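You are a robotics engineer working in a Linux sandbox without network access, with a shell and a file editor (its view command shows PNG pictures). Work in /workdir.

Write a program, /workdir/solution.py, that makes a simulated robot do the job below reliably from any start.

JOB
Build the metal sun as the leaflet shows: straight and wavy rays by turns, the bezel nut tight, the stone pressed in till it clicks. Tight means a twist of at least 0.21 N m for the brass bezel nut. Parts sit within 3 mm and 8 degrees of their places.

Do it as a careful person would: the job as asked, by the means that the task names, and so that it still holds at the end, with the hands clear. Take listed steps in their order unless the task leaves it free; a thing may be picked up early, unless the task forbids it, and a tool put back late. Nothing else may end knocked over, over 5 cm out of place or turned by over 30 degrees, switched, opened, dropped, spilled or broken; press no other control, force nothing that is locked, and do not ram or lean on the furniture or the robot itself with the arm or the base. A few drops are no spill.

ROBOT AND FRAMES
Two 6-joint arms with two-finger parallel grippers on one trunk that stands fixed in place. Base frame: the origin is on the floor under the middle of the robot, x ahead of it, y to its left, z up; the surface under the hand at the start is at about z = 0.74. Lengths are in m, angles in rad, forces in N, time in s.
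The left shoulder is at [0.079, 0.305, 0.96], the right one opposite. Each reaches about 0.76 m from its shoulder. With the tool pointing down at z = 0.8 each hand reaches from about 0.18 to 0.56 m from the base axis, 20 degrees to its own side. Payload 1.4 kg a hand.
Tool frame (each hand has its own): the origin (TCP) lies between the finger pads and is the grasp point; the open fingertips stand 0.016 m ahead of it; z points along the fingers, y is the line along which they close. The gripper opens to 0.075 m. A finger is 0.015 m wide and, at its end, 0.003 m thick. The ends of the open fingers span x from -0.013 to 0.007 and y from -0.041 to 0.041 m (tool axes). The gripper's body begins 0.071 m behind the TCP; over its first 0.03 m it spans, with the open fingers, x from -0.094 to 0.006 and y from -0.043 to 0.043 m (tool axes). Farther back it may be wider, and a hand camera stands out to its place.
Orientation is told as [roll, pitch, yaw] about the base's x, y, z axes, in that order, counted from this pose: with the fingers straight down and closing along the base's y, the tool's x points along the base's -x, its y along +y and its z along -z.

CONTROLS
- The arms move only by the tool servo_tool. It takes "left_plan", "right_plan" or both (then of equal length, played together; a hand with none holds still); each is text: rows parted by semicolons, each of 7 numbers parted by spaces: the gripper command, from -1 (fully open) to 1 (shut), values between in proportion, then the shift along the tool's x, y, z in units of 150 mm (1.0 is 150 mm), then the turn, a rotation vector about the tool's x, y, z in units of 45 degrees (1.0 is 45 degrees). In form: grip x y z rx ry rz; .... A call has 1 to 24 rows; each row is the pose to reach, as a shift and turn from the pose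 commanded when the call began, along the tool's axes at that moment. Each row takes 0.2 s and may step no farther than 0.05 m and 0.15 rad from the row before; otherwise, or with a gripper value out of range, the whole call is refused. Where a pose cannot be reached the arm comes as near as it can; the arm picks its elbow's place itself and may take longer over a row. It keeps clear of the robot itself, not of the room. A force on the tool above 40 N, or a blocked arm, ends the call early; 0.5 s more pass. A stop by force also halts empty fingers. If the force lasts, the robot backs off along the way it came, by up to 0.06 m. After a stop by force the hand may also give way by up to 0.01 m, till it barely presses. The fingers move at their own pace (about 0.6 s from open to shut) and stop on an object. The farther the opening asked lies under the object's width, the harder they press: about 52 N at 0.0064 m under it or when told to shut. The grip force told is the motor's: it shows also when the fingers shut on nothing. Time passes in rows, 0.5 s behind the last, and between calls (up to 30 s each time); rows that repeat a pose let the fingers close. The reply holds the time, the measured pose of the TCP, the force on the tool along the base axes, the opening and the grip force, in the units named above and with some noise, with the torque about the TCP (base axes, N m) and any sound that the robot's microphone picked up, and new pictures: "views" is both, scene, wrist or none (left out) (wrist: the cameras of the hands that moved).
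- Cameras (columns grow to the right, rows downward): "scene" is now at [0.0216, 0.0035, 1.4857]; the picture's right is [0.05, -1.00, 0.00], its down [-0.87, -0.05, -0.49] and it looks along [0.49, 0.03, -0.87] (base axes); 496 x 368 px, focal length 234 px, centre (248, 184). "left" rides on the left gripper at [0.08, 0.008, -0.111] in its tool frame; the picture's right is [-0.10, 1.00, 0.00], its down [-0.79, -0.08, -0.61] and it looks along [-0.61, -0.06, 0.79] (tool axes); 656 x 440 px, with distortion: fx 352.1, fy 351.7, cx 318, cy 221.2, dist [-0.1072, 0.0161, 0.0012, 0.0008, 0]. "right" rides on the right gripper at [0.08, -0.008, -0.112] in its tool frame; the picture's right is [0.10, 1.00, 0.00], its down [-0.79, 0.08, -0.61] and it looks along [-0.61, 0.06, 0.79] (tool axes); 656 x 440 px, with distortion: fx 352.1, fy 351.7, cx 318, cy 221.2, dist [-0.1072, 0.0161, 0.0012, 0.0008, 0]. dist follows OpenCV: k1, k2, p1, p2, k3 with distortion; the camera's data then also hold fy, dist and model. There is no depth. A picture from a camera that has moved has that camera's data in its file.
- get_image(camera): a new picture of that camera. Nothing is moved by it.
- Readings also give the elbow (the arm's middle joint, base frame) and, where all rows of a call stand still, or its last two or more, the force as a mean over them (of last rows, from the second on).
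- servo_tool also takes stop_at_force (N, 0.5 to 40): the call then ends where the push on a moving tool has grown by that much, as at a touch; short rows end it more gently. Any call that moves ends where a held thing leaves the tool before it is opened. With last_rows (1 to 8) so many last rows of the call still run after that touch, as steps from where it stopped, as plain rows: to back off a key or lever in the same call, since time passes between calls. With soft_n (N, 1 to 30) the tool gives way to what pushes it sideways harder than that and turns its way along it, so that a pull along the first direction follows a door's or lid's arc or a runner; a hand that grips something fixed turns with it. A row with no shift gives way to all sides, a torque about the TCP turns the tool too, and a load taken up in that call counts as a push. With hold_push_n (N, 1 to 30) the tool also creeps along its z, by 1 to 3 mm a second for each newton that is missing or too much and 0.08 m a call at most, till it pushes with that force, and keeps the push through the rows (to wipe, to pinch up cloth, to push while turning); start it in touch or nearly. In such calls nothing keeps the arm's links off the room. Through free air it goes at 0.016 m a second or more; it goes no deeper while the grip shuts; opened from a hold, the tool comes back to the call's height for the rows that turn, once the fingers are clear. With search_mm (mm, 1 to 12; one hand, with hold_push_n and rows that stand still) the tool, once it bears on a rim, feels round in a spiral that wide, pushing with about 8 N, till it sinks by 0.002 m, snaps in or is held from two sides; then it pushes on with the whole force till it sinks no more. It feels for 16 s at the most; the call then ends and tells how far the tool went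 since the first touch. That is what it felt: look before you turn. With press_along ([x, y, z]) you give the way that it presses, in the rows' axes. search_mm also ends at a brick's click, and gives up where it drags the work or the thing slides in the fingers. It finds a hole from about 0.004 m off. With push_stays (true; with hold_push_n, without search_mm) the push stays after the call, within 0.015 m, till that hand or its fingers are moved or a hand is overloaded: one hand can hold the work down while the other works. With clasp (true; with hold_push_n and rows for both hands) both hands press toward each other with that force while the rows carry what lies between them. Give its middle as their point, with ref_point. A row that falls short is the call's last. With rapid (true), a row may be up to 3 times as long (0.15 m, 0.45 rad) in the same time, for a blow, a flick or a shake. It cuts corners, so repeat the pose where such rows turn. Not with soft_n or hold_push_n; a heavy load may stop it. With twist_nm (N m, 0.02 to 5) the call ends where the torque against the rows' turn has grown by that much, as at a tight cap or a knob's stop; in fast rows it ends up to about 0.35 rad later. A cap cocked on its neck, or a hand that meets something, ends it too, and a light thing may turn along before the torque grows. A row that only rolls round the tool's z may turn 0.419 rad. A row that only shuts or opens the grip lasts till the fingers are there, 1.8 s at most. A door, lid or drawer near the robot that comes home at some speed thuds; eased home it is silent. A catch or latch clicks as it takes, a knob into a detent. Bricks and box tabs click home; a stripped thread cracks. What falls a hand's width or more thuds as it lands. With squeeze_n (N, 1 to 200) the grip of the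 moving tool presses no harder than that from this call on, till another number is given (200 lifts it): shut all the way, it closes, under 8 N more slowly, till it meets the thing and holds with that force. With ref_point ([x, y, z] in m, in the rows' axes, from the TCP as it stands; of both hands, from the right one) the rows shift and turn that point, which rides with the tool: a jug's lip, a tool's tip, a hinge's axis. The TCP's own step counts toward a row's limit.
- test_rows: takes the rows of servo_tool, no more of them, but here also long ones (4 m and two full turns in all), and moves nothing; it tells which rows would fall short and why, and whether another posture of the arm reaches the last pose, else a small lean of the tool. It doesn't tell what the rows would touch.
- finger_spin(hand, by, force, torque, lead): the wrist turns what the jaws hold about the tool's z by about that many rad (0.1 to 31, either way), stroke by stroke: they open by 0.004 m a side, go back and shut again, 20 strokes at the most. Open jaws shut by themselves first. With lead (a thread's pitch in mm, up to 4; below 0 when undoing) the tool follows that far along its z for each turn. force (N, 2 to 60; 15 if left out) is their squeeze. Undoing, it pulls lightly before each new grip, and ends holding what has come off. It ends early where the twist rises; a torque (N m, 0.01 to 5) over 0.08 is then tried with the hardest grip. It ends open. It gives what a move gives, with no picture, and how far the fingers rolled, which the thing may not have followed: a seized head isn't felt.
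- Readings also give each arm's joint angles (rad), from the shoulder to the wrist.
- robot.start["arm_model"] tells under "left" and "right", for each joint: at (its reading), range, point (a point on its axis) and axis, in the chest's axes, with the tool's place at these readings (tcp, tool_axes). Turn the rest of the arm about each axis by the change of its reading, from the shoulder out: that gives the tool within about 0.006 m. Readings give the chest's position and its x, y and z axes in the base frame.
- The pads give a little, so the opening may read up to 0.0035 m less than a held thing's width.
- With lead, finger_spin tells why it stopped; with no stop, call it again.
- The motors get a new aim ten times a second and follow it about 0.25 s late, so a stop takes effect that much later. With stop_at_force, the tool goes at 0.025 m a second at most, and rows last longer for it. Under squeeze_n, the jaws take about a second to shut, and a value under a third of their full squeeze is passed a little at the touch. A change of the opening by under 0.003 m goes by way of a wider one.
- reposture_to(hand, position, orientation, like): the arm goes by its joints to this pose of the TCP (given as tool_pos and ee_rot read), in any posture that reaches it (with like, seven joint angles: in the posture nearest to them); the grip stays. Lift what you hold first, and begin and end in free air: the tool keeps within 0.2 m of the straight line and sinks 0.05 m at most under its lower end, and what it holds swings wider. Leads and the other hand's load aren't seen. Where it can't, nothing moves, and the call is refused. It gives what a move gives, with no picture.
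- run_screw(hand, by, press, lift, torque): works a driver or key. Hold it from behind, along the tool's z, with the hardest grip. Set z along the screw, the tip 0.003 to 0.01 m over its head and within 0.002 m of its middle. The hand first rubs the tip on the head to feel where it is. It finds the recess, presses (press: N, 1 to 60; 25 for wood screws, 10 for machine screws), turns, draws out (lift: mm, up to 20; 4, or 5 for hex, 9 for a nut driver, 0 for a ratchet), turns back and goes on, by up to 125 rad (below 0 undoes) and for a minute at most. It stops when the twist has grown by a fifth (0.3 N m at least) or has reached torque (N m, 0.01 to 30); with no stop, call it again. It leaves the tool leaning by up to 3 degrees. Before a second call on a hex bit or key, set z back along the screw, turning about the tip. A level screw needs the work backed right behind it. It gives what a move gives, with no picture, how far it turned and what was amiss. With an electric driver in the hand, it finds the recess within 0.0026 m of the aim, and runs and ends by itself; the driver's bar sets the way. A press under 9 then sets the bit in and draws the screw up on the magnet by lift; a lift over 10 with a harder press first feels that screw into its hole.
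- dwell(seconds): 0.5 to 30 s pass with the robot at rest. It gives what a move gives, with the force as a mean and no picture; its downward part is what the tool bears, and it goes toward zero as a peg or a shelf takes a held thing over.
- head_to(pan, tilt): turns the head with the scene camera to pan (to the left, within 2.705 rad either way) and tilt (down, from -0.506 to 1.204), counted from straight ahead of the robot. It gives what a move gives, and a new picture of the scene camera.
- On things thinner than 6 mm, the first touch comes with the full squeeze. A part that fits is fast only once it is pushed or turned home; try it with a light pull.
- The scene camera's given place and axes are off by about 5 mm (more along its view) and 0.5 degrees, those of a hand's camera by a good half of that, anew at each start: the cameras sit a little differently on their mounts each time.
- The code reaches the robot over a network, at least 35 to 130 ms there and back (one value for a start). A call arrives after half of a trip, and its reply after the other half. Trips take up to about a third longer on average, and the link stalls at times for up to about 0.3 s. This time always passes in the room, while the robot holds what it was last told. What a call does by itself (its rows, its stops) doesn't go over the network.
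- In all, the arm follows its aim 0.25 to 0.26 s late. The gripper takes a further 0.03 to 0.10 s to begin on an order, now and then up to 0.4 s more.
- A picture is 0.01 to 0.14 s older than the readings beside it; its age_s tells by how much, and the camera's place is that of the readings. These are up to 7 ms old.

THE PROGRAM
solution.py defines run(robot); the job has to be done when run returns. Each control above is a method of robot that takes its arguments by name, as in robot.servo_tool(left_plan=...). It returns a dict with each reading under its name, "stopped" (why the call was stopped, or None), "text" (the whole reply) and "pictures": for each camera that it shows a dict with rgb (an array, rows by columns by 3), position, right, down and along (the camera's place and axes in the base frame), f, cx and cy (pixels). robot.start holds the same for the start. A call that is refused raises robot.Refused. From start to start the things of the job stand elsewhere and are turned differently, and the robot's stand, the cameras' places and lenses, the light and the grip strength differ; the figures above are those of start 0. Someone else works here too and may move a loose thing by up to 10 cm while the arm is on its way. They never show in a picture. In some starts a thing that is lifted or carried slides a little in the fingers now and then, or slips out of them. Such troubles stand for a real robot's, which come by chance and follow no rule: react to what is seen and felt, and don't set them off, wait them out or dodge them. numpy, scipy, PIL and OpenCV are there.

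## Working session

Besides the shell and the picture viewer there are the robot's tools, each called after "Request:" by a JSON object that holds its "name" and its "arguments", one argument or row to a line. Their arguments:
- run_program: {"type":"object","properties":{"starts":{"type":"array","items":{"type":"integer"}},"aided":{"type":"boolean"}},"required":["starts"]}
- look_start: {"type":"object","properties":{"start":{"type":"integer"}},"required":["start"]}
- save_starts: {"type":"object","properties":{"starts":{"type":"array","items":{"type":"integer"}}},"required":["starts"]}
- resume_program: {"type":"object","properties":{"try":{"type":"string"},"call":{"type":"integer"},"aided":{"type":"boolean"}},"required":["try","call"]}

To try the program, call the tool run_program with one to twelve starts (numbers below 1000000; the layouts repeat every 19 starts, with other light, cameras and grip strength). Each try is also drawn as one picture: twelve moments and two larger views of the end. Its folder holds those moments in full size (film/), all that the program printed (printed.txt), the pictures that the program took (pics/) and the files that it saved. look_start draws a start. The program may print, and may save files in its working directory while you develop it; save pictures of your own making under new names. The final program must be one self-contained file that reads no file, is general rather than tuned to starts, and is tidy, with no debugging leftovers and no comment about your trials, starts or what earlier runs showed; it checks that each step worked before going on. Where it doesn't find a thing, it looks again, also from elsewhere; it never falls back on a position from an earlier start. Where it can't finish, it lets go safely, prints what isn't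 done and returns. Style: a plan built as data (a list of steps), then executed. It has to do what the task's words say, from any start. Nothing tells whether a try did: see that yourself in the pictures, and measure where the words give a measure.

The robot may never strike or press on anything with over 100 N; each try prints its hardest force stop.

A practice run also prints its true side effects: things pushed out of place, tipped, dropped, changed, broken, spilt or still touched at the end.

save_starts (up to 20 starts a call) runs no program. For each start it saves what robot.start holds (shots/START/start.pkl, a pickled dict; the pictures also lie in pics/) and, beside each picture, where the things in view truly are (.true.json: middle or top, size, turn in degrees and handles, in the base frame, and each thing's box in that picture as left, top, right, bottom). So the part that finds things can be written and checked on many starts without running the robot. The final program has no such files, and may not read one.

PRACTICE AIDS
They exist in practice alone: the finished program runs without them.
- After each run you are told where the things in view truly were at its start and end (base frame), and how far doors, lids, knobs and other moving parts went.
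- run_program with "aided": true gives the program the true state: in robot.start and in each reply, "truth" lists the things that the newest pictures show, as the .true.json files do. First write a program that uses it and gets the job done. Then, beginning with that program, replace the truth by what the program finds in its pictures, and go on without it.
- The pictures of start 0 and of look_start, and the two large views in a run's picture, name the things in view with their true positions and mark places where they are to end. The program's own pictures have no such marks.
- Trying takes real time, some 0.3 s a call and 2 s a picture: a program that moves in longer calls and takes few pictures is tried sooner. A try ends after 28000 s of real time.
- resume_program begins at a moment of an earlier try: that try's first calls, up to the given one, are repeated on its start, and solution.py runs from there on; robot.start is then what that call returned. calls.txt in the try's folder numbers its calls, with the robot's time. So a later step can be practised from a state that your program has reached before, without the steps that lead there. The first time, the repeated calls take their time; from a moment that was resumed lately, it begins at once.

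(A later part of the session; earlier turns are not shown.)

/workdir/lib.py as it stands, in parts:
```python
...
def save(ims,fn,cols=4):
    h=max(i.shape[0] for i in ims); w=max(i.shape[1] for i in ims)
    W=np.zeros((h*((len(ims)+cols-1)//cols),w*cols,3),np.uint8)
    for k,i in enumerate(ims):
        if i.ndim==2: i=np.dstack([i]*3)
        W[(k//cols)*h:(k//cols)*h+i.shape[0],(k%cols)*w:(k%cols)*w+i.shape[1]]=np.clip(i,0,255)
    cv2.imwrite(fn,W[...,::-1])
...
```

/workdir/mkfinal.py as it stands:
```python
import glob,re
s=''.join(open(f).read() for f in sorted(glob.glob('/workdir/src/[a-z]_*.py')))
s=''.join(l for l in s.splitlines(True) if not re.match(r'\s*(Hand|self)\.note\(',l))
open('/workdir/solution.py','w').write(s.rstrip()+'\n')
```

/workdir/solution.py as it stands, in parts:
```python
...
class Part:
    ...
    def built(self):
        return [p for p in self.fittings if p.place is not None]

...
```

```bash
cd /workdir && ./py mkfinal.py && python lint.py /workdir/solution.py x; awk 'length>120 {print FNR": "length}' solution.py; grep -n "\.note(\|mmdeg\|truth\|open(\|import(" solution.py; diff final_028.py solution.py; cp solution.py final_034.py; cp -r src src_034; md5sum solution.py
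```

```text
unused ['run']
1053c1053
<     CELL = 3 * MM
---
>     CELL, LEAFLET = 3 * MM, 0.42    # the side of a chart's cell, and the leaflet's width
1070c1070
<         behind = self.behind_leaflet(table)
---
>         behind = self.behind_leaflet(image)
1076c1076,1077
<         stuff = top & ~table & (self.leeway > 0.01) & (np.abs(ratio - 1).max(2) > 0.12)
---
>         shadow = (self.leeway < 0.02) & (np.ptp(ratio, axis=2) < 0.12)
>         stuff = top & ~table & ~leaflet & ~shadow & (np.abs(ratio - 1).max(2) > 0.12)
1111,1124c1112,1123
<     def behind_leaflet(self, table):
<         """How far each cell lies behind the leaflet's foot: the longest line where the table ends early."""
<         front = self.X[::-1][table[:, ::-1].argmax(1)]
<         rows = np.flatnonzero(table.any(1) & (front < 0.82) & (front > 0.5))
<         most, behind = 40, np.tile(self.X - 0.85, (len(self.Y), 1))
<         for slant in np.arange(-0.5, 0.5, 0.02) if len(rows) else []:
<             y, depth = self.Y[rows], front[rows] - slant * self.Y[rows]
<             agree = (np.abs(depth - depth[:, None]) < 0.005) & (np.abs(y - y[:, None]) < 0.24)
<             line = agree.sum(1).argmax()
<             if agree[line].sum() > most:
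<                 most, span = agree[line].sum(), y[agree[line]]
<                 beside = np.abs(self.Y - (span[0] + span[-1]) / 2) < 0.235
<                 behind = beside[:, None] * (self.X - depth[line] - slant * self.Y[:, None] - 2 * self.CELL)
<         return behind
---
>     def behind_leaflet(self, image):
>         """How far each cell lies behind a line just short of the leaflet's foot, where grey gives way to white."""
>         white, lines = image.min(2), []
>         rise = np.clip(np.roll(white, -2, 1) - np.roll(white, 2, 1), -50, 50) * (np.abs(self.X - 0.7) < 0.14)
>         for slant in np.arange(-0.4, 0.4, 0.01):
>             shear = np.array([[1, -slant, -slant * self.Y[0] / self.CELL], [0, 1, 0]])
>             along = cv2.blur(cv2.warpAffine(rise, shear, rise.shape[::-1]), (3, int(self.LEAFLET / self.CELL)))
>             _, contrast, _, (i, j) = cv2.minMaxLoc(along)
>             lines.append((contrast, self.X[i], self.Y[j], slant))
>         _, foot, middle, slant = max(lines)
>         beside = np.abs(self.Y - middle) < self.LEAFLET / 2 + 0.025
>         return beside[:, None] * (self.X + 0.012 - foot - slant * self.Y[:, None])
1254c1253
<     def room(self, hand, tools):
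---
>     def room(self, hand, tools, margin=0.006):
1259c1258
<         clear, low = (leeway > 0.006) & (body[..., 1] > self.view.right - 0.06), body[..., 1:, 2] - radii[1:]
---
>         clear, low = (leeway > margin) & (body[..., 1] > self.view.right - 0.06), body[..., 1:, 2] - radii[1:]
1287,1288c1286,1290
<     def best_rake(self, part):
<         """(hand, the tool's poses at both ends) of a fingertip stroke that draws a part within reach."""
---
>     def best_rake(self, part, margin=0.006):
>         """(hand, the tool's poses at both ends) of a fingertip stroke that draws a part within reach.
> 
>         Where there is none, the margin kept to the leaflet is given up bit by bit.
>         """
1302c1304
<             tools = tools[self.room(hand, tools) > 0.05]
---
>             tools = tools[self.room(hand, tools, margin) > 0.05]
1311a1314,1315
>         if not strokes and margin > -0.02:
>             return self.best_rake(part, margin - 0.007)
d7940f002611f3fb67ddab0b1b796fec  solution.py
```

Request:
{"name": "run_program", "arguments": {
  "starts": [112,113,114,115,116,117,118,119,120,121,122,123],
  "aided": false
}}

```text
start 112: the program ran to its end; ended at 1741 s after 864 calls; force stops 0; side effects: none; picture: runs/034_start112/film.png
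truly, at the start (base frame, m): sun hub middle [0.503, 0.105, 0.754], turned -124.0 degrees; straight brass ray middle [0.419, 0.41, 0.745], turned 58.0 degrees; wavy copper ray middle [0.611, -0.085, 0.745], turned -83.0 degrees; straight brass ray middle [0.421, -0.059, 0.745], turned -81.0 degrees; wavy copper ray middle [0.417, 0.279, 0.745], turned -180.0 degrees; straight brass ray middle [0.507, 0.345, 0.745], turned -87.0 degrees; wavy copper ray middle [0.376, 0.049, 0.745], turned -57.0 degrees; straight brass ray middle [0.703, -0.103, 0.745], turned 35.0 degrees; wavy copper ray middle [0.62, 0.364, 0.745], turned 128.0 degrees; straight brass ray middle [0.415, 0.225, 0.745], turned 12.0 degrees; wavy copper ray middle [0.622, 0.032, 0.745], turned -70.0 degrees; copper face plate middle [0.556, 0.539, 0.747], turned -81.0 degrees; brass bezel nut middle [0.412, -0.154, 0.748], turned 67.0 degrees; turquoise centre stone middle [0.484, -0.153, 0.748], turned 11.0 degrees
truly, at the end (base frame, m): sun hub middle [0.479, 0.146, 0.754], turned -99.0 degrees; straight brass ray middle [0.411, 0.178, 0.745], turned 156.0 degrees; wavy copper ray middle [0.543, 0.115, 0.745], turned -25.0 degrees; straight brass ray middle [0.554, 0.159, 0.745], turned 11.0 degrees; wavy copper ray middle [0.528, 0.198, 0.745], turned 47.0 degrees; straight brass ray middle [0.489, 0.221, 0.745], turned 83.0 degrees; wavy copper ray middle [0.445, 0.207, 0.745], turned 120.0 degrees; straight brass ray middle [0.515, 0.08, 0.745], turned -60.0 degrees; wavy copper ray middle [0.471, 0.076, 0.745], turned -96.0 degrees; straight brass ray middle [0.427, 0.091, 0.745], turned -132.0 degrees; wavy copper ray middle [0.41, 0.132, 0.745], turned -168.0 degrees; copper face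 plate middle [0.479, 0.145, 0.755], turned -126.0 degrees; brass bezel nut middle [0.479, 0.146, 0.769], turned 40.0 degrees; turquoise centre stone middle [0.479, 0.146, 0.781], turned -124.0 degrees
The sun is built: the nut is tightened with 0.34 N m, and the stone has clicked.

start 113: the program ran to its end; ended at 1893 s after 940 calls; force stops 0; side effects: none; picture: runs/034_start113/film.png
truly, at the start (base frame, m): sun hub middle [0.5, -0.019, 0.754], turned 137.0 degrees; straight brass ray middle [0.322, 0.185, 0.745], turned 146.0 degrees; wavy copper ray middle [0.608, -0.212, 0.745], turned -72.0 degrees; straight brass ray middle [0.375, -0.146, 0.745], turned -100.0 degrees; wavy copper ray middle [0.318, 0.064, 0.745], turned 51.0 degrees; straight brass ray middle [0.544, 0.215, 0.745], turned -69.0 degrees; wavy copper ray middle [0.369, -0.259, 0.745], turned 69.0 degrees; straight brass ray middle [0.601, -0.06, 0.745], turned 103.0 degrees; wavy copper ray middle [0.644, 0.265, 0.745], turned -99.0 degrees; straight brass ray middle [0.485, 0.16, 0.745], turned 94.0 degrees; wavy copper ray middle [0.443, -0.219, 0.745], turned -106.0 degrees; copper face plate middle [0.374, 0.361, 0.747], turned -152.0 degrees; brass bezel nut middle [0.387, -0.42, 0.748], turned -65.0 degrees; turquoise centre stone middle [0.574, -0.316, 0.748], turned 164.0 degrees; polish tin middle [0.42, 0.675, 0.748], turned -98.0 degrees
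truly, at the end (base frame, m): straight brass ray middle [0.326, -0.056, 0.745], turned 175.0 degrees; wavy copper ray middle [0.348, -0.016, 0.745], turned 138.0 degrees; straight brass ray middle [0.457, -0.114, 0.745], turned -41.0 degrees; wavy copper ray middle [0.341, -0.1, 0.745], turned -149.0 degrees; straight brass ray middle [0.371, -0.132, 0.745], turned -113.0 degrees; wavy copper ray middle [0.471, -0.07, 0.745], turned -5.0 degrees; straight brass ray middle [0.468, -0.026, 0.745], turned 30.0 degrees; wavy copper ray middle [0.417, -0.132, 0.745], turned -77.0 degrees; straight brass ray middle [0.386, 0.012, 0.745], turned 101.0 degrees; wavy copper ray middle [0.43, 0.002, 0.745], turned 66.0 degrees; copper face plate middle [0.401, -0.064, 0.755], turned 164.0 degrees; turquoise centre stone middle [0.401, -0.064, 0.781], turned 32.0 degrees; polish tin middle [0.42, 0.675, 0.748], turned -98.0 degrees
truly, parts that move: teal mailer lid flap turns from 90 (shut) to 0 (open) degrees: -0 at the start, -0 to -0 on the way, -0 at the end
Trouble (set the hub where it can be worked on): the straight ray isn't where it should be.
Trouble (put a straight ray into pocket 7): the straight ray has slipped out of the fingers.
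Trouble (put a straight ray into pocket 7): the right arm was stopped in row 3 (right hand): the held thing left the tool; the commanded pose is now the measured one.
The sun is built: the nut is tightened with 0.34 N m, and the stone has clicked.

start 114: the program ran to its end; ended at 1625 s after 814 calls; force stops 0; side effects: none; picture: runs/034_start114/film.png
truly, at the start (base frame, m): sun hub middle [0.376, -0.014, 0.754], turned -94.0 degrees; straight brass ray middle [0.403, 0.302, 0.745], turned 90.0 degrees; wavy copper ray middle [0.457, -0.265, 0.745], turned -83.0 degrees; straight brass ray middle [0.385, -0.243, 0.745], turned -91.0 degrees; wavy copper ray middle [0.41, 0.126, 0.745], turned -173.0 degrees; straight brass ray middle [0.57, -0.011, 0.745], turned -114.0 degrees; wavy copper ray middle [0.306, -0.234, 0.745], turned -67.0 degrees; straight brass ray middle [0.61, -0.128, 0.745], turned -112.0 degrees; wavy copper ray middle [0.585, 0.107, 0.745], turned 6.0 degrees; straight brass ray middle [0.454, -0.023, 0.745], turned -88.0 degrees; wavy copper ray middle [0.379, -0.143, 0.745], turned 29.0 degrees; copper face plate middle [0.467, 0.47, 0.747], turned 27.0 degrees; brass bezel nut middle [0.447, -0.344, 0.748], turned -73.0 degrees; turquoise centre stone middle [0.395, -0.454, 0.748], turned 55.0 degrees; polish tin middle [0.42, 0.675, 0.748], turned -98.0 degrees
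truly, at the end (base frame, m): sun hub middle [0.4, -0.074, 0.754], turned -95.0 degrees; straight brass ray middle [0.474, -0.056, 0.745], turned 14.0 degrees; wavy copper ray middle [0.332, -0.092, 0.745], turned -165.0 degrees; straight brass ray middle [0.406, 0.003, 0.745], turned 86.0 degrees; wavy copper ray middle [0.465, -0.099, 0.745], turned -20.0 degrees; straight brass ray middle [0.329, -0.046, 0.745], turned 159.0 degrees; wavy copper ray middle [0.361, -0.014, 0.745], turned 122.0 degrees; straight brass ray middle [0.352, -0.132, 0.745], turned -128.0 degrees; wavy copper ray middle [0.445, -0.019, 0.745], turned 50.0 degrees; straight brass ray middle [0.44, -0.137, 0.745], turned -56.0 degrees; wavy copper ray middle [0.396, -0.144, 0.745], turned -92.0 degrees; copper face plate middle [0.399, -0.074, 0.755], turned -103.0 degrees; brass bezel nut middle [0.4, -0.074, 0.769], turned 100.0 degrees; turquoise centre stone middle [0.4, -0.074, 0.781], turned 107.0 degrees; polish tin middle [0.42, 0.675, 0.748], turned -98.0 degrees
truly, parts that move: teal mailer lid flap turns from 90 (shut) to 0 (open) degrees: -0 at the start, -0 to -0 on the way, -0 at the end
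The sun is built: the nut is tightened with 0.29 N m, and the stone has clicked.

start 115: the program ran to its end; ended at 1877 s after 959 calls; force stops 0; side effects: none; picture: runs/034_start115/film.png
truly, at the start (base frame, m): sun hub middle [0.452, -0.028, 0.754], turned 58.0 degrees; straight brass ray middle [0.543, 0.252, 0.745], turned -95.0 degrees; wavy copper ray middle [0.624, -0.157, 0.745], turned -68.0 degrees; straight brass ray middle [0.507, -0.261, 0.745], turned -90.0 degrees; wavy copper ray middle [0.419, 0.079, 0.745], turned -13.0 degrees; straight brass ray middle [0.602, 0.214, 0.745], turned 107.0 degrees; wavy copper ray middle [0.425, -0.347, 0.745], turned -154.0 degrees; straight brass ray middle [0.634, -0.041, 0.745], turned -56.0 degrees; wavy copper ray middle [0.692, 0.15, 0.745], turned 103.0 degrees; straight brass ray middle [0.586, 0.073, 0.745], turned 1.0 degrees; wavy copper ray middle [0.524, -0.129, 0.745], turned 5.0 degrees; copper face plate middle [0.421, 0.32, 0.747], turned -13.0 degrees; brass bezel nut middle [0.509, -0.409, 0.748], turned 141.0 degrees; turquoise centre stone middle [0.681, -0.306, 0.748], turned 167.0 degrees; polish tin middle [0.52, 0.675, 0.748], turned -98.0 degrees
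truly, at the end (base frame, m): sun hub middle [0.496, -0.3, 0.754], turned -4.0 degrees; straight brass ray middle [0.47, -0.37, 0.745], turned -109.0 degrees; wavy copper ray middle [0.441, -0.257, 0.745], turned 143.0 degrees; straight brass ray middle [0.555, -0.347, 0.745], turned -38.0 degrees; wavy copper ray middle [0.438, -0.339, 0.745], turned -145.0 degrees; straight brass ray middle [0.421, -0.297, 0.745], turned 179.0 degrees; wavy copper ray middle [0.521, -0.233, 0.745], turned 70.0 degrees; straight brass ray middle [0.561, -0.258, 0.745], turned 33.0 degrees; wavy copper ray middle [0.516, -0.367, 0.745], turned -73.0 degrees; straight brass ray middle [0.476, -0.226, 0.745], turned 106.0 degrees; wavy copper ray middle [0.566, -0.302, 0.745], turned -2.0 degrees; copper face plate middle [0.496, -0.299, 0.755], turned -140.0 degrees; brass bezel nut middle [0.496, -0.3, 0.769], turned -64.0 degrees; turquoise centre stone middle [0.496, -0.3, 0.781], turned -50.0 degrees
The sun is built: the nut is tightened with 0.38 N m, and the stone has clicked.

start 116: the program ran to its end; ended at 1745 s after 859 calls; force stops 0; side effects: none; picture: runs/034_start116/film.png
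truly, at the start (base frame, m): sun hub middle [0.439, 0.04, 0.754], turned 52.0 degrees; straight brass ray middle [0.309, 0.098, 0.745], turned -35.0 degrees; wavy copper ray middle [0.482, -0.088, 0.745], turned 9.0 degrees; straight brass ray middle [0.32, -0.083, 0.745], turned -142.0 degrees; wavy copper ray middle [0.408, 0.176, 0.745], turned -167.0 degrees; straight brass ray middle [0.575, 0.264, 0.745], turned -35.0 degrees; wavy copper ray middle [0.356, -0.168, 0.745], turned 157.0 degrees; straight brass ray middle [0.589, -0.008, 0.745], turned -176.0 degrees; wavy copper ray middle [0.586, 0.083, 0.745], turned -116.0 degrees; straight brass ray middle [0.494, 0.247, 0.745], turned 81.0 degrees; wavy copper ray middle [0.567, -0.085, 0.745], turned -65.0 degrees; copper face plate middle [0.37, 0.293, 0.747], turned -72.0 degrees; brass bezel nut middle [0.405, -0.325, 0.748], turned -18.0 degrees; turquoise centre stone middle [0.455, -0.294, 0.748], turned -88.0 degrees
truly, at the end (base frame, m): sun hub middle [0.4, 0.376, 0.754], turned 116.0 degrees; straight brass ray middle [0.389, 0.301, 0.745], turned -98.0 degrees; wavy copper ray middle [0.47, 0.388, 0.745], turned 10.0 degrees; straight brass ray middle [0.326, 0.364, 0.745], turned -169.0 degrees; wavy copper ray middle [0.337, 0.406, 0.745], turned 155.0 degrees; straight brass ray middle [0.468, 0.341, 0.745], turned -26.0 degrees; wavy copper ray middle [0.352, 0.326, 0.745], turned -133.0 degrees; straight brass ray middle [0.454, 0.429, 0.745], turned 46.0 degrees; wavy copper ray middle [0.433, 0.314, 0.745], turned -62.0 degrees; straight brass ray middle [0.366, 0.443, 0.745], turned 118.0 degrees; wavy copper ray middle [0.41, 0.446, 0.745], turned 82.0 degrees; copper face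 plate middle [0.4, 0.376, 0.755], turned 155.0 degrees; brass bezel nut middle [0.4, 0.376, 0.769], turned 41.0 degrees; turquoise centre stone middle [0.4, 0.376, 0.781], turned 174.0 degrees; polish tin middle [0.42, 0.725, 0.748], turned -98.0 degrees
truly, parts that move: teal mailer lid flap turns from 90 (shut) to 0 (open) degrees: -0 at the start, -0 to -0 on the way, -0 at the end
Trouble (set the hub where it can be worked on): the hub has been moved.
The sun is built: the nut is tightened with 0.34 N m, and the stone has clicked.

start 117: the program ran to its end; ended at 1753 s after 877 calls; force stops 0; side effects: none; picture: runs/034_start117/film.png
truly, at the start (base frame, m): sun hub middle [0.475, 0.182, 0.754], turned -80.0 degrees; straight brass ray middle [0.354, 0.332, 0.745], turned 97.0 degrees; wavy copper ray middle [0.549, -0.134, 0.745], turned -10.0 degrees; straight brass ray middle [0.354, 0.007, 0.745], turned 66.0 degrees; wavy copper ray middle [0.474, 0.381, 0.745], turned 88.0 degrees; wavy copper ray middle [0.434, -0.089, 0.745], turned 18.0 degrees; straight brass ray middle [0.564, -0.022, 0.745], turned 157.0 degrees; wavy copper ray middle [0.626, 0.217, 0.745], turned 77.0 degrees; straight brass ray middle [0.485, 0.273, 0.745], turned 17.0 degrees; wavy copper ray middle [0.595, 0.075, 0.745], turned -27.0 degrees; copper face plate middle [0.472, 0.504, 0.747], turned -42.0 degrees; brass bezel nut middle [0.419, -0.157, 0.748], turned 159.0 degrees; turquoise centre stone middle [0.447, -0.24, 0.748], turned -113.0 degrees
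truly, at the end (base frame, m): sun hub middle [0.453, 0.19, 0.754], turned -74.0 degrees; straight brass ray middle [0.431, 0.262, 0.745], turned 107.0 degrees; wavy copper ray middle [0.476, 0.257, 0.745], turned 71.0 degrees; straight brass ray middle [0.378, 0.191, 0.745], turned -180.0 degrees; wavy copper ray middle [0.396, 0.149, 0.745], turned -144.0 degrees; straight brass ray middle [0.513, 0.143, 0.745], turned -37.0 degrees; wavy copper ray middle [0.523, 0.189, 0.745], turned -1.0 degrees; straight brass ray middle [0.516, 0.233, 0.745], turned 35.0 degrees; wavy copper ray middle [0.396, 0.231, 0.745], turned 144.0 degrees; straight brass ray middle [0.428, 0.119, 0.745], turned -108.0 degrees; wavy copper ray middle [0.474, 0.122, 0.745], turned -72.0 degrees; copper face plate middle [0.453, 0.189, 0.755], turned 117.0 degrees; brass bezel nut middle [0.453, 0.19, 0.769], turned -111.0 degrees; turquoise centre stone middle [0.453, 0.19, 0.781], turned 136.0 degrees
truly, parts that move: teal mailer lid flap turns from 90 (shut) to 0 (open) degrees: -0 at the start, -0 to -0 on the way, -0 at the end
Trouble (start the bezel nut on the stud): the bezel nut has slipped out of the fingers.
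The sun is built: the nut is tightened with 0.34 N m, and the stone has clicked.

start 118: the program ran to its end; ended at 1679 s after 838 calls; force stops 0; side effects: none; picture: runs/034_start118/film.png
truly, at the start (base frame, m): sun hub middle [0.462, -0.072, 0.754], turned 88.0 degrees; straight brass ray middle [0.34, -0.061, 0.745], turned -156.0 degrees; wavy copper ray middle [0.559, -0.166, 0.745], turned 72.0 degrees; straight brass ray middle [0.34, -0.283, 0.745], turned 41.0 degrees; wavy copper ray middle [0.408, 0.048, 0.745], turned 151.0 degrees; straight brass ray middle [0.428, 0.172, 0.745], turned 89.0 degrees; wavy copper ray middle [0.313, -0.194, 0.745], turned 158.0 degrees; straight brass ray middle [0.618, -0.097, 0.745], turned 4.0 degrees; wavy copper ray middle [0.623, 0.023, 0.745], turned 101.0 degrees; straight brass ray middle [0.518, 0.04, 0.745], turned 66.0 degrees; wavy copper ray middle [0.471, -0.187, 0.745], turned -129.0 degrees; copper face plate middle [0.461, 0.334, 0.747], turned -111.0 degrees; brass bezel nut middle [0.469, -0.435, 0.748], turned -102.0 degrees; turquoise centre stone middle [0.606, -0.405, 0.748], turned -131.0 degrees; polish tin middle [0.42, 0.625, 0.748], turned -98.0 degrees; teal mailer lid flap middle [0.45, 0.733, 0.741], turned to -0.0 degrees (shut 90.0, open 0.0)
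truly, at the end (base frame, m): sun hub middle [0.424, -0.394, 0.754], turned 19.0 degrees; straight brass ray middle [0.378, -0.334, 0.745], turned 128.0 degrees; wavy copper ray middle [0.385, -0.453, 0.745], turned -123.0 degrees; straight brass ray middle [0.468, -0.332, 0.745], turned 56.0 degrees; wavy copper ray middle [0.422, -0.323, 0.745], turned 92.0 degrees; straight brass ray middle [0.496, -0.416, 0.745], turned -16.0 degrees; wavy copper ray middle [0.491, -0.37, 0.745], turned 19.0 degrees; straight brass ray middle [0.353, -0.42, 0.745], turned -159.0 degrees; wavy copper ray middle [0.467, -0.45, 0.745], turned -52.0 degrees; straight brass ray middle [0.426, -0.469, 0.745], turned -87.0 degrees; wavy copper ray middle [0.357, -0.376, 0.745], turned 164.0 degrees; copper face plate middle [0.424, -0.394, 0.755], turned 176.0 degrees; brass bezel nut middle [0.424, -0.394, 0.769], turned -160.0 degrees; turquoise centre stone middle [0.424, -0.394, 0.781], turned 49.0 degrees; polish tin middle [0.42, 0.625, 0.748], turned -98.0 degrees
truly, parts that move: teal mailer lid flap turns from 90 (shut) to 0 (open) degrees: -0 at the start, -0 to -0 on the way, -0 at the end
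The sun is built: the nut is tightened with 0.37 N m, and the stone has clicked.

start 119: the program ran to its end; ended at 1502 s after 779 calls; force stops 0; side effects: none; picture: runs/034_start119/film.png
truly, at the start (base frame, m): sun hub middle [0.591, 0.013, 0.754], turned -148.0 degrees; straight brass ray middle [0.419, 0.306, 0.745], turned 99.0 degrees; wavy copper ray middle [0.565, -0.117, 0.745], turned -105.0 degrees; straight brass ray middle [0.352, -0.128, 0.745], turned -109.0 degrees; wavy copper ray middle [0.406, 0.144, 0.745], turned 11.0 degrees; straight brass ray middle [0.539, 0.296, 0.745], turned 97.0 degrees; wavy copper ray middle [0.432, -0.036, 0.745], turned 18.0 degrees; straight brass ray middle [0.617, -0.181, 0.745], turned 83.0 degrees; wavy copper ray middle [0.646, 0.267, 0.745], turned 178.0 degrees; straight brass ray middle [0.449, 0.043, 0.745], turned -20.0 degrees; wavy copper ray middle [0.423, -0.135, 0.745], turned -85.0 degrees; copper face plate middle [0.493, 0.493, 0.747], turned 2.0 degrees; brass bezel nut middle [0.611, -0.292, 0.748], turned -17.0 degrees; turquoise centre stone middle [0.488, -0.186, 0.748], turned 118.0 degrees
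truly, at the end (base frame, m): sun hub middle [0.427, -0.323, 0.754], turned -129.0 degrees; straight brass ray middle [0.469, -0.385, 0.745], turned -55.0 degrees; wavy copper ray middle [0.36, -0.343, 0.745], turned -163.0 degrees; straight brass ray middle [0.357, -0.297, 0.745], turned 160.0 degrees; wavy copper ray middle [0.493, -0.346, 0.745], turned -19.0 degrees; straight brass ray middle [0.5, -0.302, 0.745], turned 16.0 degrees; wavy copper ray middle [0.426, -0.393, 0.745], turned -91.0 degrees; straight brass ray middle [0.43, -0.247, 0.745], turned 88.0 degrees; wavy copper ray middle [0.471, -0.266, 0.745], turned 52.0 degrees; straight brass ray middle [0.381, -0.382, 0.745], turned -127.0 degrees; wavy copper ray middle [0.387, -0.264, 0.745], turned 124.0 degrees; copper face plate middle [0.427, -0.323, 0.755], turned -74.0 degrees; brass bezel nut middle [0.427, -0.323, 0.769], turned -62.0 degrees; turquoise centre stone middle [0.427, -0.323, 0.781], turned -112.0 degrees
truly, parts that move: teal mailer lid flap turns from 90 (shut) to 0 (open) degrees: -0 at the start, -0 to -0 on the way, -0 at the end
The sun is built: the nut is tightened with 0.34 N m, and the stone has clicked.

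start 120: the program ran to its end; ended at 1645 s after 807 calls; force stops 0; side effects: none; picture: runs/034_start120/film.png
truly, at the start (base frame, m): sun hub middle [0.448, 0.051, 0.754], turned 13.0 degrees; straight brass ray middle [0.327, 0.045, 0.745], turned 9.0 degrees; wavy copper ray middle [0.573, -0.062, 0.745], turned -80.0 degrees; straight brass ray middle [0.404, -0.104, 0.745], turned 90.0 degrees; wavy copper ray middle [0.406, 0.302, 0.745], turned 79.0 degrees; straight brass ray middle [0.53, 0.243, 0.745], turned 163.0 degrees; wavy copper ray middle [0.311, -0.096, 0.745], turned -141.0 degrees; straight brass ray middle [0.59, -0.163, 0.745], turned 69.0 degrees; wavy copper ray middle [0.549, 0.341, 0.745], turned 75.0 degrees; straight brass ray middle [0.332, 0.15, 0.745], turned 53.0 degrees; wavy copper ray middle [0.449, -0.167, 0.745], turned -89.0 degrees; copper face plate middle [0.442, 0.434, 0.747], turned 95.0 degrees; brass bezel nut middle [0.429, -0.264, 0.748], turned -74.0 degrees; turquoise centre stone middle [0.431, -0.377, 0.748], turned 148.0 degrees
truly, at the end (base frame, m): sun hub middle [0.479, 0.115, 0.754], turned -145.0 degrees; straight brass ray middle [0.555, 0.115, 0.745], turned 1.0 degrees; wavy copper ray middle [0.409, 0.113, 0.745], turned -178.0 degrees; straight brass ray middle [0.418, 0.158, 0.745], turned 146.0 degrees; wavy copper ray middle [0.536, 0.075, 0.745], turned -34.0 degrees; straight brass ray middle [0.502, 0.187, 0.745], turned 73.0 degrees; wavy copper ray middle [0.456, 0.181, 0.745], turned 110.0 degrees; straight brass ray middle [0.419, 0.07, 0.745], turned -142.0 degrees; wavy copper ray middle [0.535, 0.157, 0.745], turned 37.0 degrees; straight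 brass ray middle [0.503, 0.044, 0.745], turned -70.0 degrees; wavy copper ray middle [0.459, 0.048, 0.745], turned -106.0 degrees; copper face plate middle [0.479, 0.115, 0.755], turned -156.0 degrees; brass bezel nut middle [0.479, 0.115, 0.769], turned 73.0 degrees; turquoise centre stone middle [0.479, 0.115, 0.781], turned 24.0 degrees; polish tin middle [0.42, 0.725, 0.748], turned -98.0 degrees
truly, parts that move: teal mailer lid flap turns from 90 (shut) to 0 (open) degrees: -0 at the start, -0 to -0 on the way, -0 at the end
Trouble (put a wavy ray into pocket 6): the wavy ray isn't where it should be.
The sun is built: the nut is tightened with 0.35 N m, and the stone has clicked.

start 121: the program ran to its end; ended at 1841 s after 887 calls; force stops 0; side effects: none; picture: runs/034_start121/film.png
truly, at the start (base frame, m): sun hub middle [0.547, 0.078, 0.754], turned 77.0 degrees; straight brass ray middle [0.417, 0.173, 0.745], turned -79.0 degrees; wavy copper ray middle [0.634, -0.165, 0.745], turned 132.0 degrees; straight brass ray middle [0.536, -0.036, 0.745], turned 24.0 degrees; wavy copper ray middle [0.428, 0.277, 0.745], turned -30.0 degrees; straight brass ray middle [0.504, 0.183, 0.745], turned -1.0 degrees; wavy copper ray middle [0.42, -0.037, 0.745], turned -158.0 degrees; straight brass ray middle [0.655, -0.092, 0.745], turned -165.0 degrees; wavy copper ray middle [0.685, 0.255, 0.745], turned 30.0 degrees; straight brass ray middle [0.564, 0.294, 0.745], turned -99.0 degrees; wavy copper ray middle [0.525, -0.15, 0.745], turned -74.0 degrees; copper face plate middle [0.494, 0.42, 0.747], turned -109.0 degrees; brass bezel nut middle [0.447, -0.144, 0.748], turned -84.0 degrees; turquoise centre stone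 middle [0.654, -0.281, 0.748], turned 61.0 degrees
truly, at the end (base frame, m): sun hub middle [0.485, -0.309, 0.754], turned -5.0 degrees; straight brass ray middle [0.427, -0.261, 0.745], turned 141.0 degrees; wavy copper ray middle [0.415, -0.306, 0.745], turned 178.0 degrees; straight brass ray middle [0.561, -0.314, 0.745], turned -3.0 degrees; wavy copper ray middle [0.46, -0.374, 0.745], turned -110.0 degrees; straight brass ray middle [0.422, -0.349, 0.745], turned -146.0 degrees; wavy copper ray middle [0.467, -0.24, 0.745], turned 105.0 degrees; straight brass ray middle [0.514, -0.238, 0.745], turned 68.0 degrees; wavy copper ray middle [0.54, -0.353, 0.745], turned -38.0 degrees; straight brass ray middle [0.504, -0.381, 0.745], turned -74.0 degrees; wavy copper ray middle [0.545, -0.27, 0.745], turned 33.0 degrees; copper face plate middle [0.485, -0.309, 0.755], turned -25.0 degrees; brass bezel nut middle [0.485, -0.309, 0.769], turned 176.0 degrees; turquoise centre stone middle [0.485, -0.309, 0.781], turned 74.0 degrees
Trouble (put the face plate on): the hub has been moved.
The sun is built: the nut is tightened with 0.33 N m, and the stone has clicked.

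start 122: the program ran to its end; ended at 1938 s after 935 calls; force stops 0; side effects: none; picture: runs/034_start122/film.png
truly, at the start (base frame, m): sun hub middle [0.419, 0.101, 0.754], turned -171.0 degrees; straight brass ray middle [0.377, 0.363, 0.745], turned -16.0 degrees; wavy copper ray middle [0.61, -0.097, 0.745], turned -72.0 degrees; straight brass ray middle [0.427, -0.032, 0.745], turned 89.0 degrees; wavy copper ray middle [0.427, 0.261, 0.745], turned -66.0 degrees; straight brass ray middle [0.532, 0.37, 0.745], turned 87.0 degrees; wavy copper ray middle [0.313, -0.133, 0.745], turned -112.0 degrees; straight brass ray middle [0.585, 0.034, 0.745], turned -33.0 degrees; wavy copper ray middle [0.56, 0.212, 0.745], turned -151.0 degrees; straight brass ray middle [0.472, 0.409, 0.745], turned -83.0 degrees; wavy copper ray middle [0.514, 0.051, 0.745], turned -88.0 degrees; copper face plate middle [0.724, 0.453, 0.747], turned -142.0 degrees; brass bezel nut middle [0.384, -0.118, 0.748], turned -2.0 degrees; turquoise centre stone middle [0.439, -0.287, 0.748], turned -143.0 degrees; polish tin middle [0.47, 0.825, 0.748], turned -98.0 degrees
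truly, at the end (base frame, m): sun hub middle [0.441, 0.215, 0.754], turned -145.0 degrees; straight brass ray middle [0.465, 0.287, 0.745], turned 72.0 degrees; wavy copper ray middle [0.498, 0.257, 0.745], turned 36.0 degrees; straight brass ray middle [0.517, 0.215, 0.745], turned 1.0 degrees; wavy copper ray middle [0.418, 0.282, 0.745], turned 109.0 degrees; straight brass ray middle [0.381, 0.17, 0.745], turned -142.0 degrees; wavy copper ray middle [0.421, 0.148, 0.745], turned -106.0 degrees; straight brass ray middle [0.465, 0.144, 0.745], turned -70.0 degrees; wavy copper ray middle [0.499, 0.174, 0.745], turned -35.0 degrees; straight brass ray middle [0.38, 0.259, 0.745], turned 146.0 degrees; wavy copper ray middle [0.371, 0.214, 0.745], turned -178.0 degrees; copper face plate middle [0.441, 0.215, 0.755], turned 51.0 degrees; brass bezel nut middle [0.441, 0.215, 0.769], turned 138.0 degrees; turquoise centre stone middle [0.441, 0.215, 0.781], turned -106.0 degrees
Trouble (set the hub where it can be worked on): the straight ray has been moved.
Trouble (set the hub where it can be worked on): the wavy ray isn't where it should be.
Trouble (put a wavy ray into pocket 2): the wavy ray has slipped out of the fingers.
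The sun is built: the nut is tightened with 0.34 N m, and the stone has clicked.

start 123: the program ran to its end; ended at 1706 s after 848 calls; force stops 0; side effects: none; picture: runs/034_start123/film.png
truly, at the start (base frame, m): sun hub middle [0.564, -0.085, 0.754], turned 171.0 degrees; straight brass ray middle [0.418, 0.264, 0.745], turned 50.0 degrees; wavy copper ray middle [0.555, -0.222, 0.745], turned 103.0 degrees; straight brass ray middle [0.471, -0.033, 0.745], turned 93.0 degrees; wavy copper ray middle [0.341, 0.062, 0.745], turned 73.0 degrees; straight brass ray middle [0.612, 0.207, 0.745], turned -124.0 degrees; wavy copper ray middle [0.442, -0.149, 0.745], turned -2.0 degrees; straight brass ray middle [0.669, -0.074, 0.745], turned -63.0 degrees; wavy copper ray middle [0.519, 0.118, 0.745], turned -52.0 degrees; straight brass ray middle [0.4, -0.023, 0.745], turned 106.0 degrees; wavy copper ray middle [0.498, -0.23, 0.745], turned -90.0 degrees; copper face plate middle [0.604, 0.415, 0.747], turned 134.0 degrees; brass bezel nut middle [0.374, -0.209, 0.748], turned -133.0 degrees; turquoise centre stone middle [0.529, -0.366, 0.748], turned -56.0 degrees
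truly, at the end (base frame, m): sun hub middle [0.435, -0.388, 0.754], turned 167.0 degrees; straight brass ray middle [0.505, -0.358, 0.745], turned 24.0 degrees; wavy copper ray middle [0.372, -0.417, 0.745], turned -156.0 degrees; straight brass ray middle [0.397, -0.453, 0.745], turned -119.0 degrees; wavy copper ray middle [0.505, -0.403, 0.745], turned -12.0 degrees; straight brass ray middle [0.485, -0.445, 0.745], turned -48.0 degrees; wavy copper ray middle [0.443, -0.458, 0.745], turned -83.0 degrees; straight brass ray middle [0.362, -0.372, 0.745], turned 167.0 degrees; wavy copper ray middle [0.471, -0.327, 0.745], turned 60.0 degrees; straight brass ray middle [0.428, -0.313, 0.745], turned 96.0 degrees; wavy copper ray middle [0.388, -0.336, 0.745], turned 131.0 degrees; copper face plate middle [0.436, -0.388, 0.755], turned 5.0 degrees; brass bezel nut middle [0.435, -0.388, 0.769], turned 115.0 degrees; turquoise centre stone middle [0.435, -0.388, 0.781], turned 145.0 degrees; polish tin middle [0.47, 0.675, 0.748], turned -98.0 degrees
Trouble (set the hub where it can be worked on): the bezel nut has been moved.
The sun is built: the nut is tightened with 0.37 N m, and the stone has clicked.
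```

```bash
cd /workdir && md5sum solution.py final_034.py && wc -l solution.py && python3 -c "import ast;ast.parse(open('solution.py').read());print('parses')" && grep -nE "open\(|pickle|truth|imwrite|\.save\(|json" solution.py; ls runs | grep '^034'; ls runs/034_start113
```

```text
d7940f002611f3fb67ddab0b1b796fec  solution.py
d7940f002611f3fb67ddab0b1b796fec  final_034.py
2060 solution.py
parses
034_start112
034_start113
034_start114
034_start115
034_start116
034_start117
034_start118
034_start119
034_start120
034_start121
034_start122
034_start123
calls.txt
film
film.png
pics
printed.txt
solution.py
```

View /workdir/runs/034_start113/film.png

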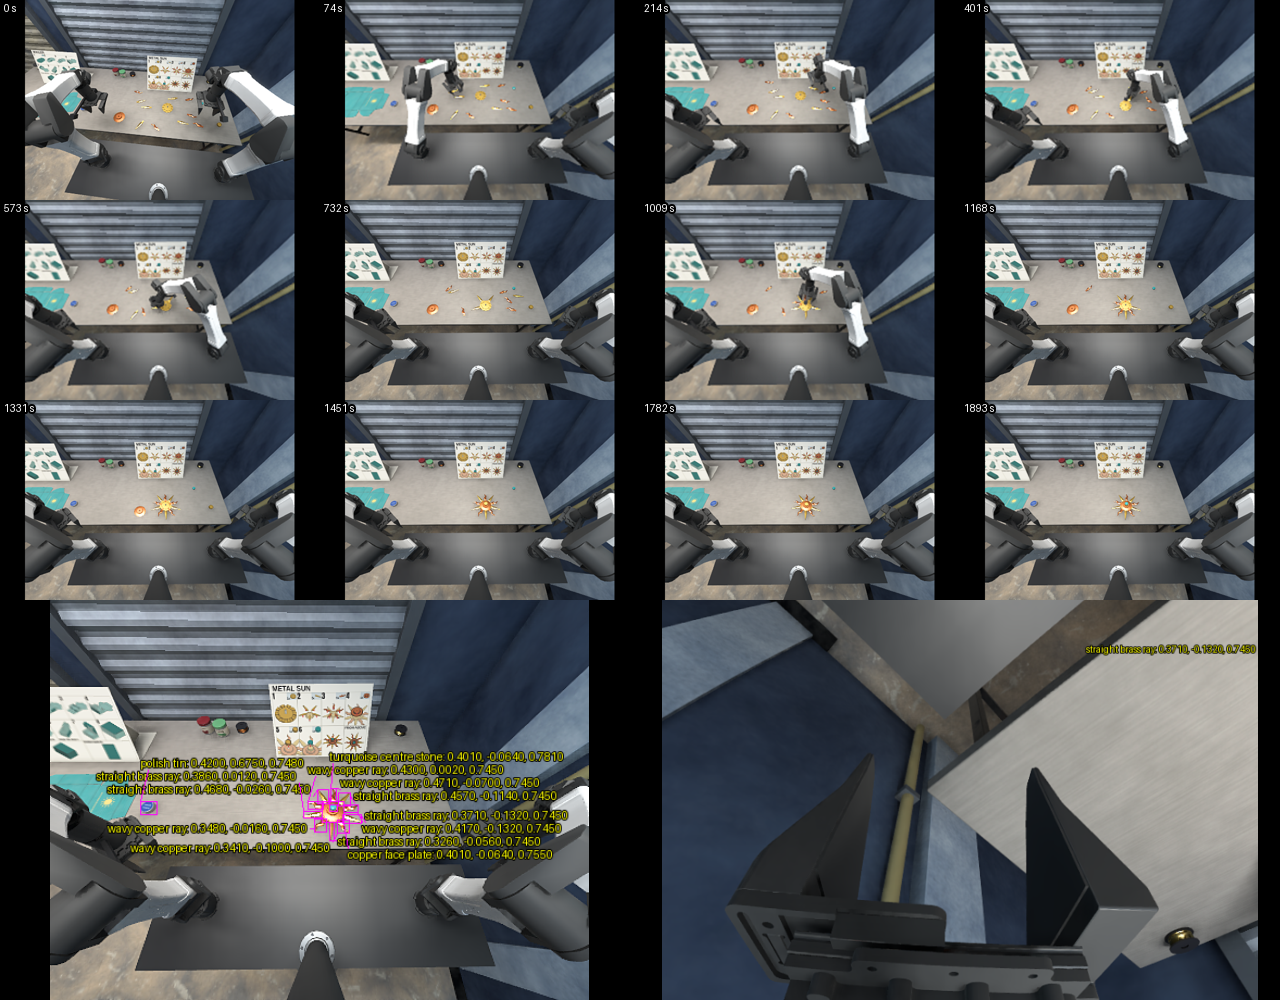

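```bash
cd /workdir/runs/034_start113 && tail -n 40 printed.txt | cut -c1-400; echo ----; ls pics | tail -n 30; echo ----; ls film; echo ----; grep -nE "finger_spin|twist_nm" calls.txt | cut -c1-260 | tail -n 20
```

```text
Trouble (set the hub where it can be worked on): the straight ray isn't where it should be.
Trouble (put a straight ray into pocket 7): the straight ray has slipped out of the fingers.
Trouble (put a straight ray into pocket 7): the right arm was stopped in row 3 (right hand): the held thing left the tool; the commanded pose is now the measured one.
The sun is built: the nut is tightened with 0.34 N m, and the stone has clicked.
----
901_right.json
901_right.png
911_right.json
911_right.png
932_right.json
932_right.png
935_right.json
935_right.png
938_scene.json
938_scene.png
941_right.json
941_right.png
949_right.json
949_right.png
956_right.json
956_right.png
962_right.json
962_right.png
965_right.json
965_right.png
968_scene.json
968_scene.png
971_right.json
971_right.png
985_scene.json
985_scene.png
989_right.json
989_right.png
992_right.json
992_right.png
----
00_0s.png
01_74s.png
02_214s.png
03_401s.png
04_573s.png
05_732s.png
06_1009s.png
07_1168s.png
08_1331s.png
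09_1451s.png
10_1782s.png
11_1893s.png
----
```

```bash
cd /workdir && for d in runs/034_start*; do echo "== $d"; cmp -s $d/solution.py solution.py && echo same-program; tail -n 6 $d/printed.txt | cut -c1-220; done
```

```text
== runs/034_start112
same-program
The sun is built: the nut is tightened with 0.34 N m, and the stone has clicked.
== runs/034_start113
same-program
Trouble (set the hub where it can be worked on): the straight ray isn't where it should be.
Trouble (put a straight ray into pocket 7): the straight ray has slipped out of the fingers.
Trouble (put a straight ray into pocket 7): the right arm was stopped in row 3 (right hand): the held thing left the tool; the commanded pose is now the measured one.
The sun is built: the nut is tightened with 0.34 N m, and the stone has clicked.
== runs/034_start114
same-program
The sun is built: the nut is tightened with 0.29 N m, and the stone has clicked.
== runs/034_start115
same-program
The sun is built: the nut is tightened with 0.38 N m, and the stone has clicked.
== runs/034_start116
same-program
Trouble (set the hub where it can be worked on): the hub has been moved.
The sun is built: the nut is tightened with 0.34 N m, and the stone has clicked.
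== runs/034_start117
same-program
Trouble (start the bezel nut on the stud): the bezel nut has slipped out of the fingers.
The sun is built: the nut is tightened with 0.34 N m, and the stone has clicked.
== runs/034_start118
same-program
The sun is built: the nut is tightened with 0.37 N m, and the stone has clicked.
== runs/034_start119
same-program
The sun is built: the nut is tightened with 0.34 N m, and the stone has clicked.
== runs/034_start120
same-program
Trouble (put a wavy ray into pocket 6): the wavy ray isn't where it should be.
The sun is built: the nut is tightened with 0.35 N m, and the stone has clicked.
== runs/034_start121
same-program
Trouble (put the face plate on): the hub has been moved.
The sun is built: the nut is tightened with 0.33 N m, and the stone has clicked.
== runs/034_start122
same-program
Trouble (set the hub where it can be worked on): the straight ray has been moved.
Trouble (set the hub where it can be worked on): the wavy ray isn't where it should be.
Trouble (put a wavy ray into pocket 2): the wavy ray has slipped out of the fingers.
The sun is built: the nut is tightened with 0.34 N m, and the stone has clicked.
== runs/034_start123
same-program
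Trouble (set the hub where it can be worked on): the bezel nut has been moved.
The sun is built: the nut is tightened with 0.37 N m, and the stone has clicked.
```

```bash
cd /workdir && cat > /tmp/m113.py <<'E'
from PIL import Image, ImageDraw
import glob,re
d='runs/034_start113/pics/'
fs=sorted(glob.glob(d+'*_right.png'),key=lambda s:int(re.findall(r'(\d+)_right',s)[0]))[-12:]
W,H=437,293
im=Image.new('RGB',(W*3,H*4))
for i,f in enumerate(fs):
    a=Image.open(f).convert('RGB').resize((W,H))
    ImageDraw.Draw(a).text((4,4),f.split('/')[-1],fill=(255,255,0))
    im.paste(a,((i%3)*W,(i//3)*H))
im.save('/tmp/m113.png')
E
(./py /tmp/m113.py || python3 /tmp/m113.py); tail -n 130 runs/034_start113/calls.txt | cut -c1-160 | head -n 60
```

```text
811 1631.2 s servo_tool
812 1632.6 s servo_tool
813 1638.0 s servo_tool
814 1639.2 s servo_tool
815 1640.2 s dwell
816 1640.5 s get_image
817 1643.3 s servo_tool
818 1644.7 s servo_tool
819 1652.3 s servo_tool
820 1653.7 s servo_tool
821 1655.0 s servo_tool
822 1660.5 s servo_tool
823 1661.6 s servo_tool
824 1662.7 s dwell
825 1662.7 s get_image
826 1665.5 s servo_tool
827 1667.9 s servo_tool
828 1670.3 s servo_tool
829 1671.6 s servo_tool
830 1676.9 s servo_tool
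831 1678.3 s servo_tool
832 1679.7 s servo_tool
833 1685.2 s servo_tool
834 1686.4 s servo_tool
835 1687.5 s dwell
836 1687.6 s get_image
837 1690.4 s servo_tool
838 1692.8 s servo_tool
839 1695.2 s servo_tool
840 1696.5 s servo_tool
841 1703.0 s servo_tool
842 1704.4 s servo_tool
843 1705.7 s servo_tool
844 1711.2 s servo_tool
845 1712.5 s servo_tool
846 1713.6 s dwell
847 1713.6 s get_image
848 1716.5 s servo_tool
849 1718.9 s servo_tool
850 1721.2 s servo_tool
851 1722.6 s servo_tool
852 1725.3 s servo_tool
853 1726.7 s servo_tool
854 1728.1 s servo_tool
855 1731.2 s servo_tool
856 1732.3 s dwell
857 1732.4 s get_image
858 1735.9 s servo_tool
859 1738.3 s servo_tool
860 1739.7 s servo_tool
861 1741.0 s servo_tool
862 1742.4 s servo_tool
863 1743.8 s servo_tool
864 1745.1 s servo_tool
865 1746.5 s servo_tool
866 1747.8 s servo_tool
867 1749.2 s servo_tool
868 1750.6 s servo_tool
869 1752.0 s servo_tool
870 1753.3 s servo_tool
```

View /tmp/m113.png

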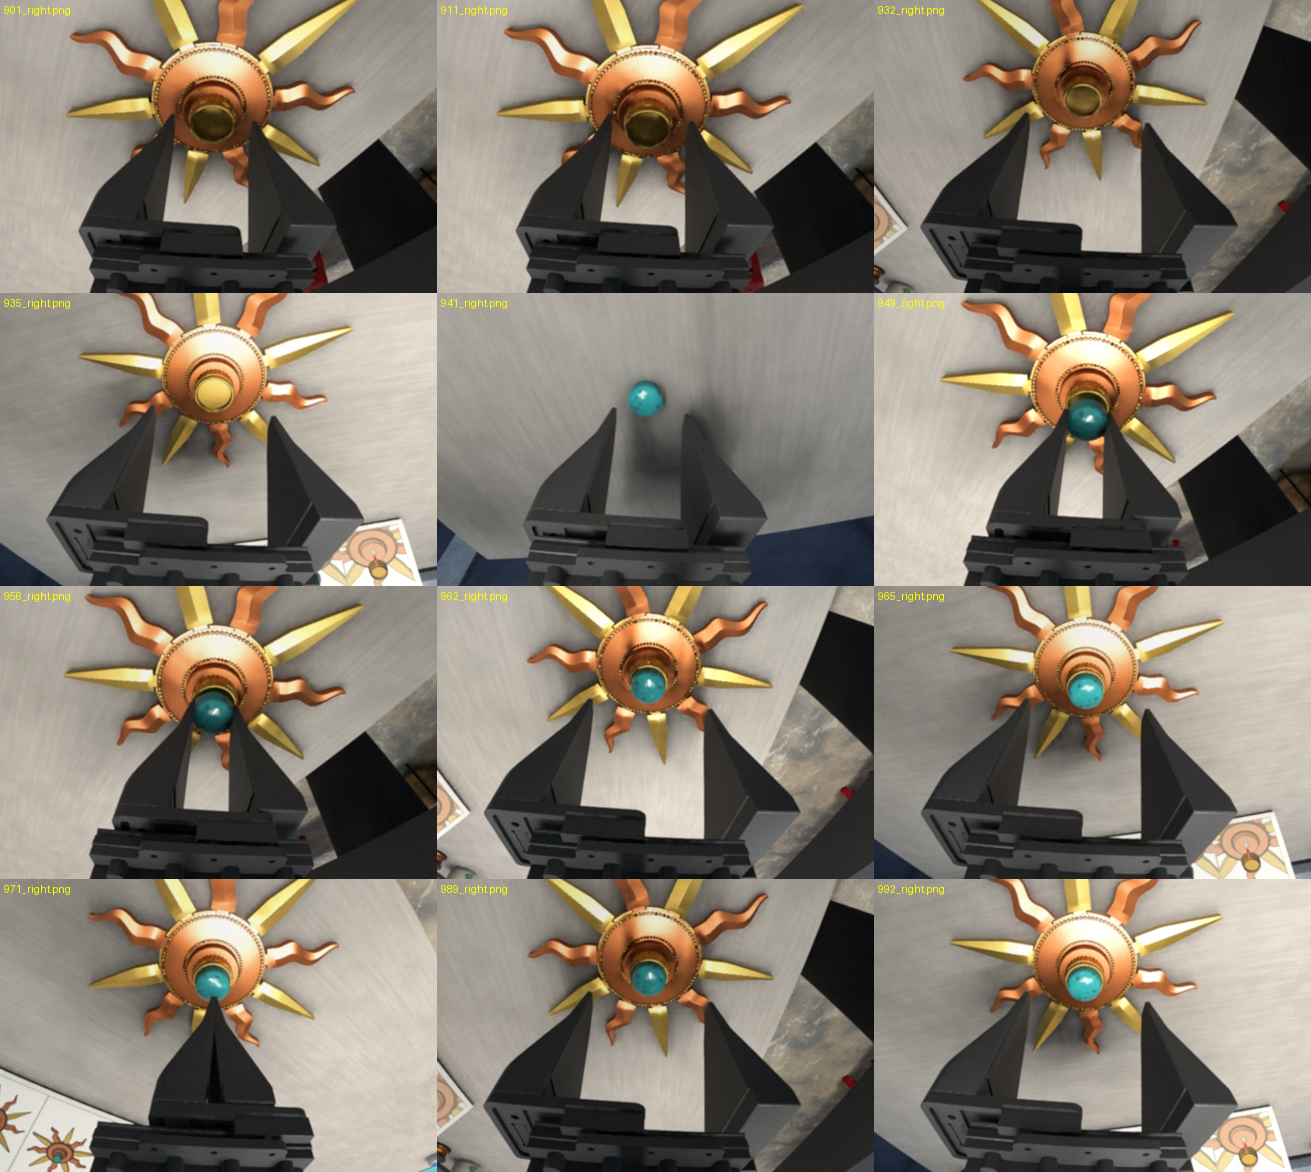

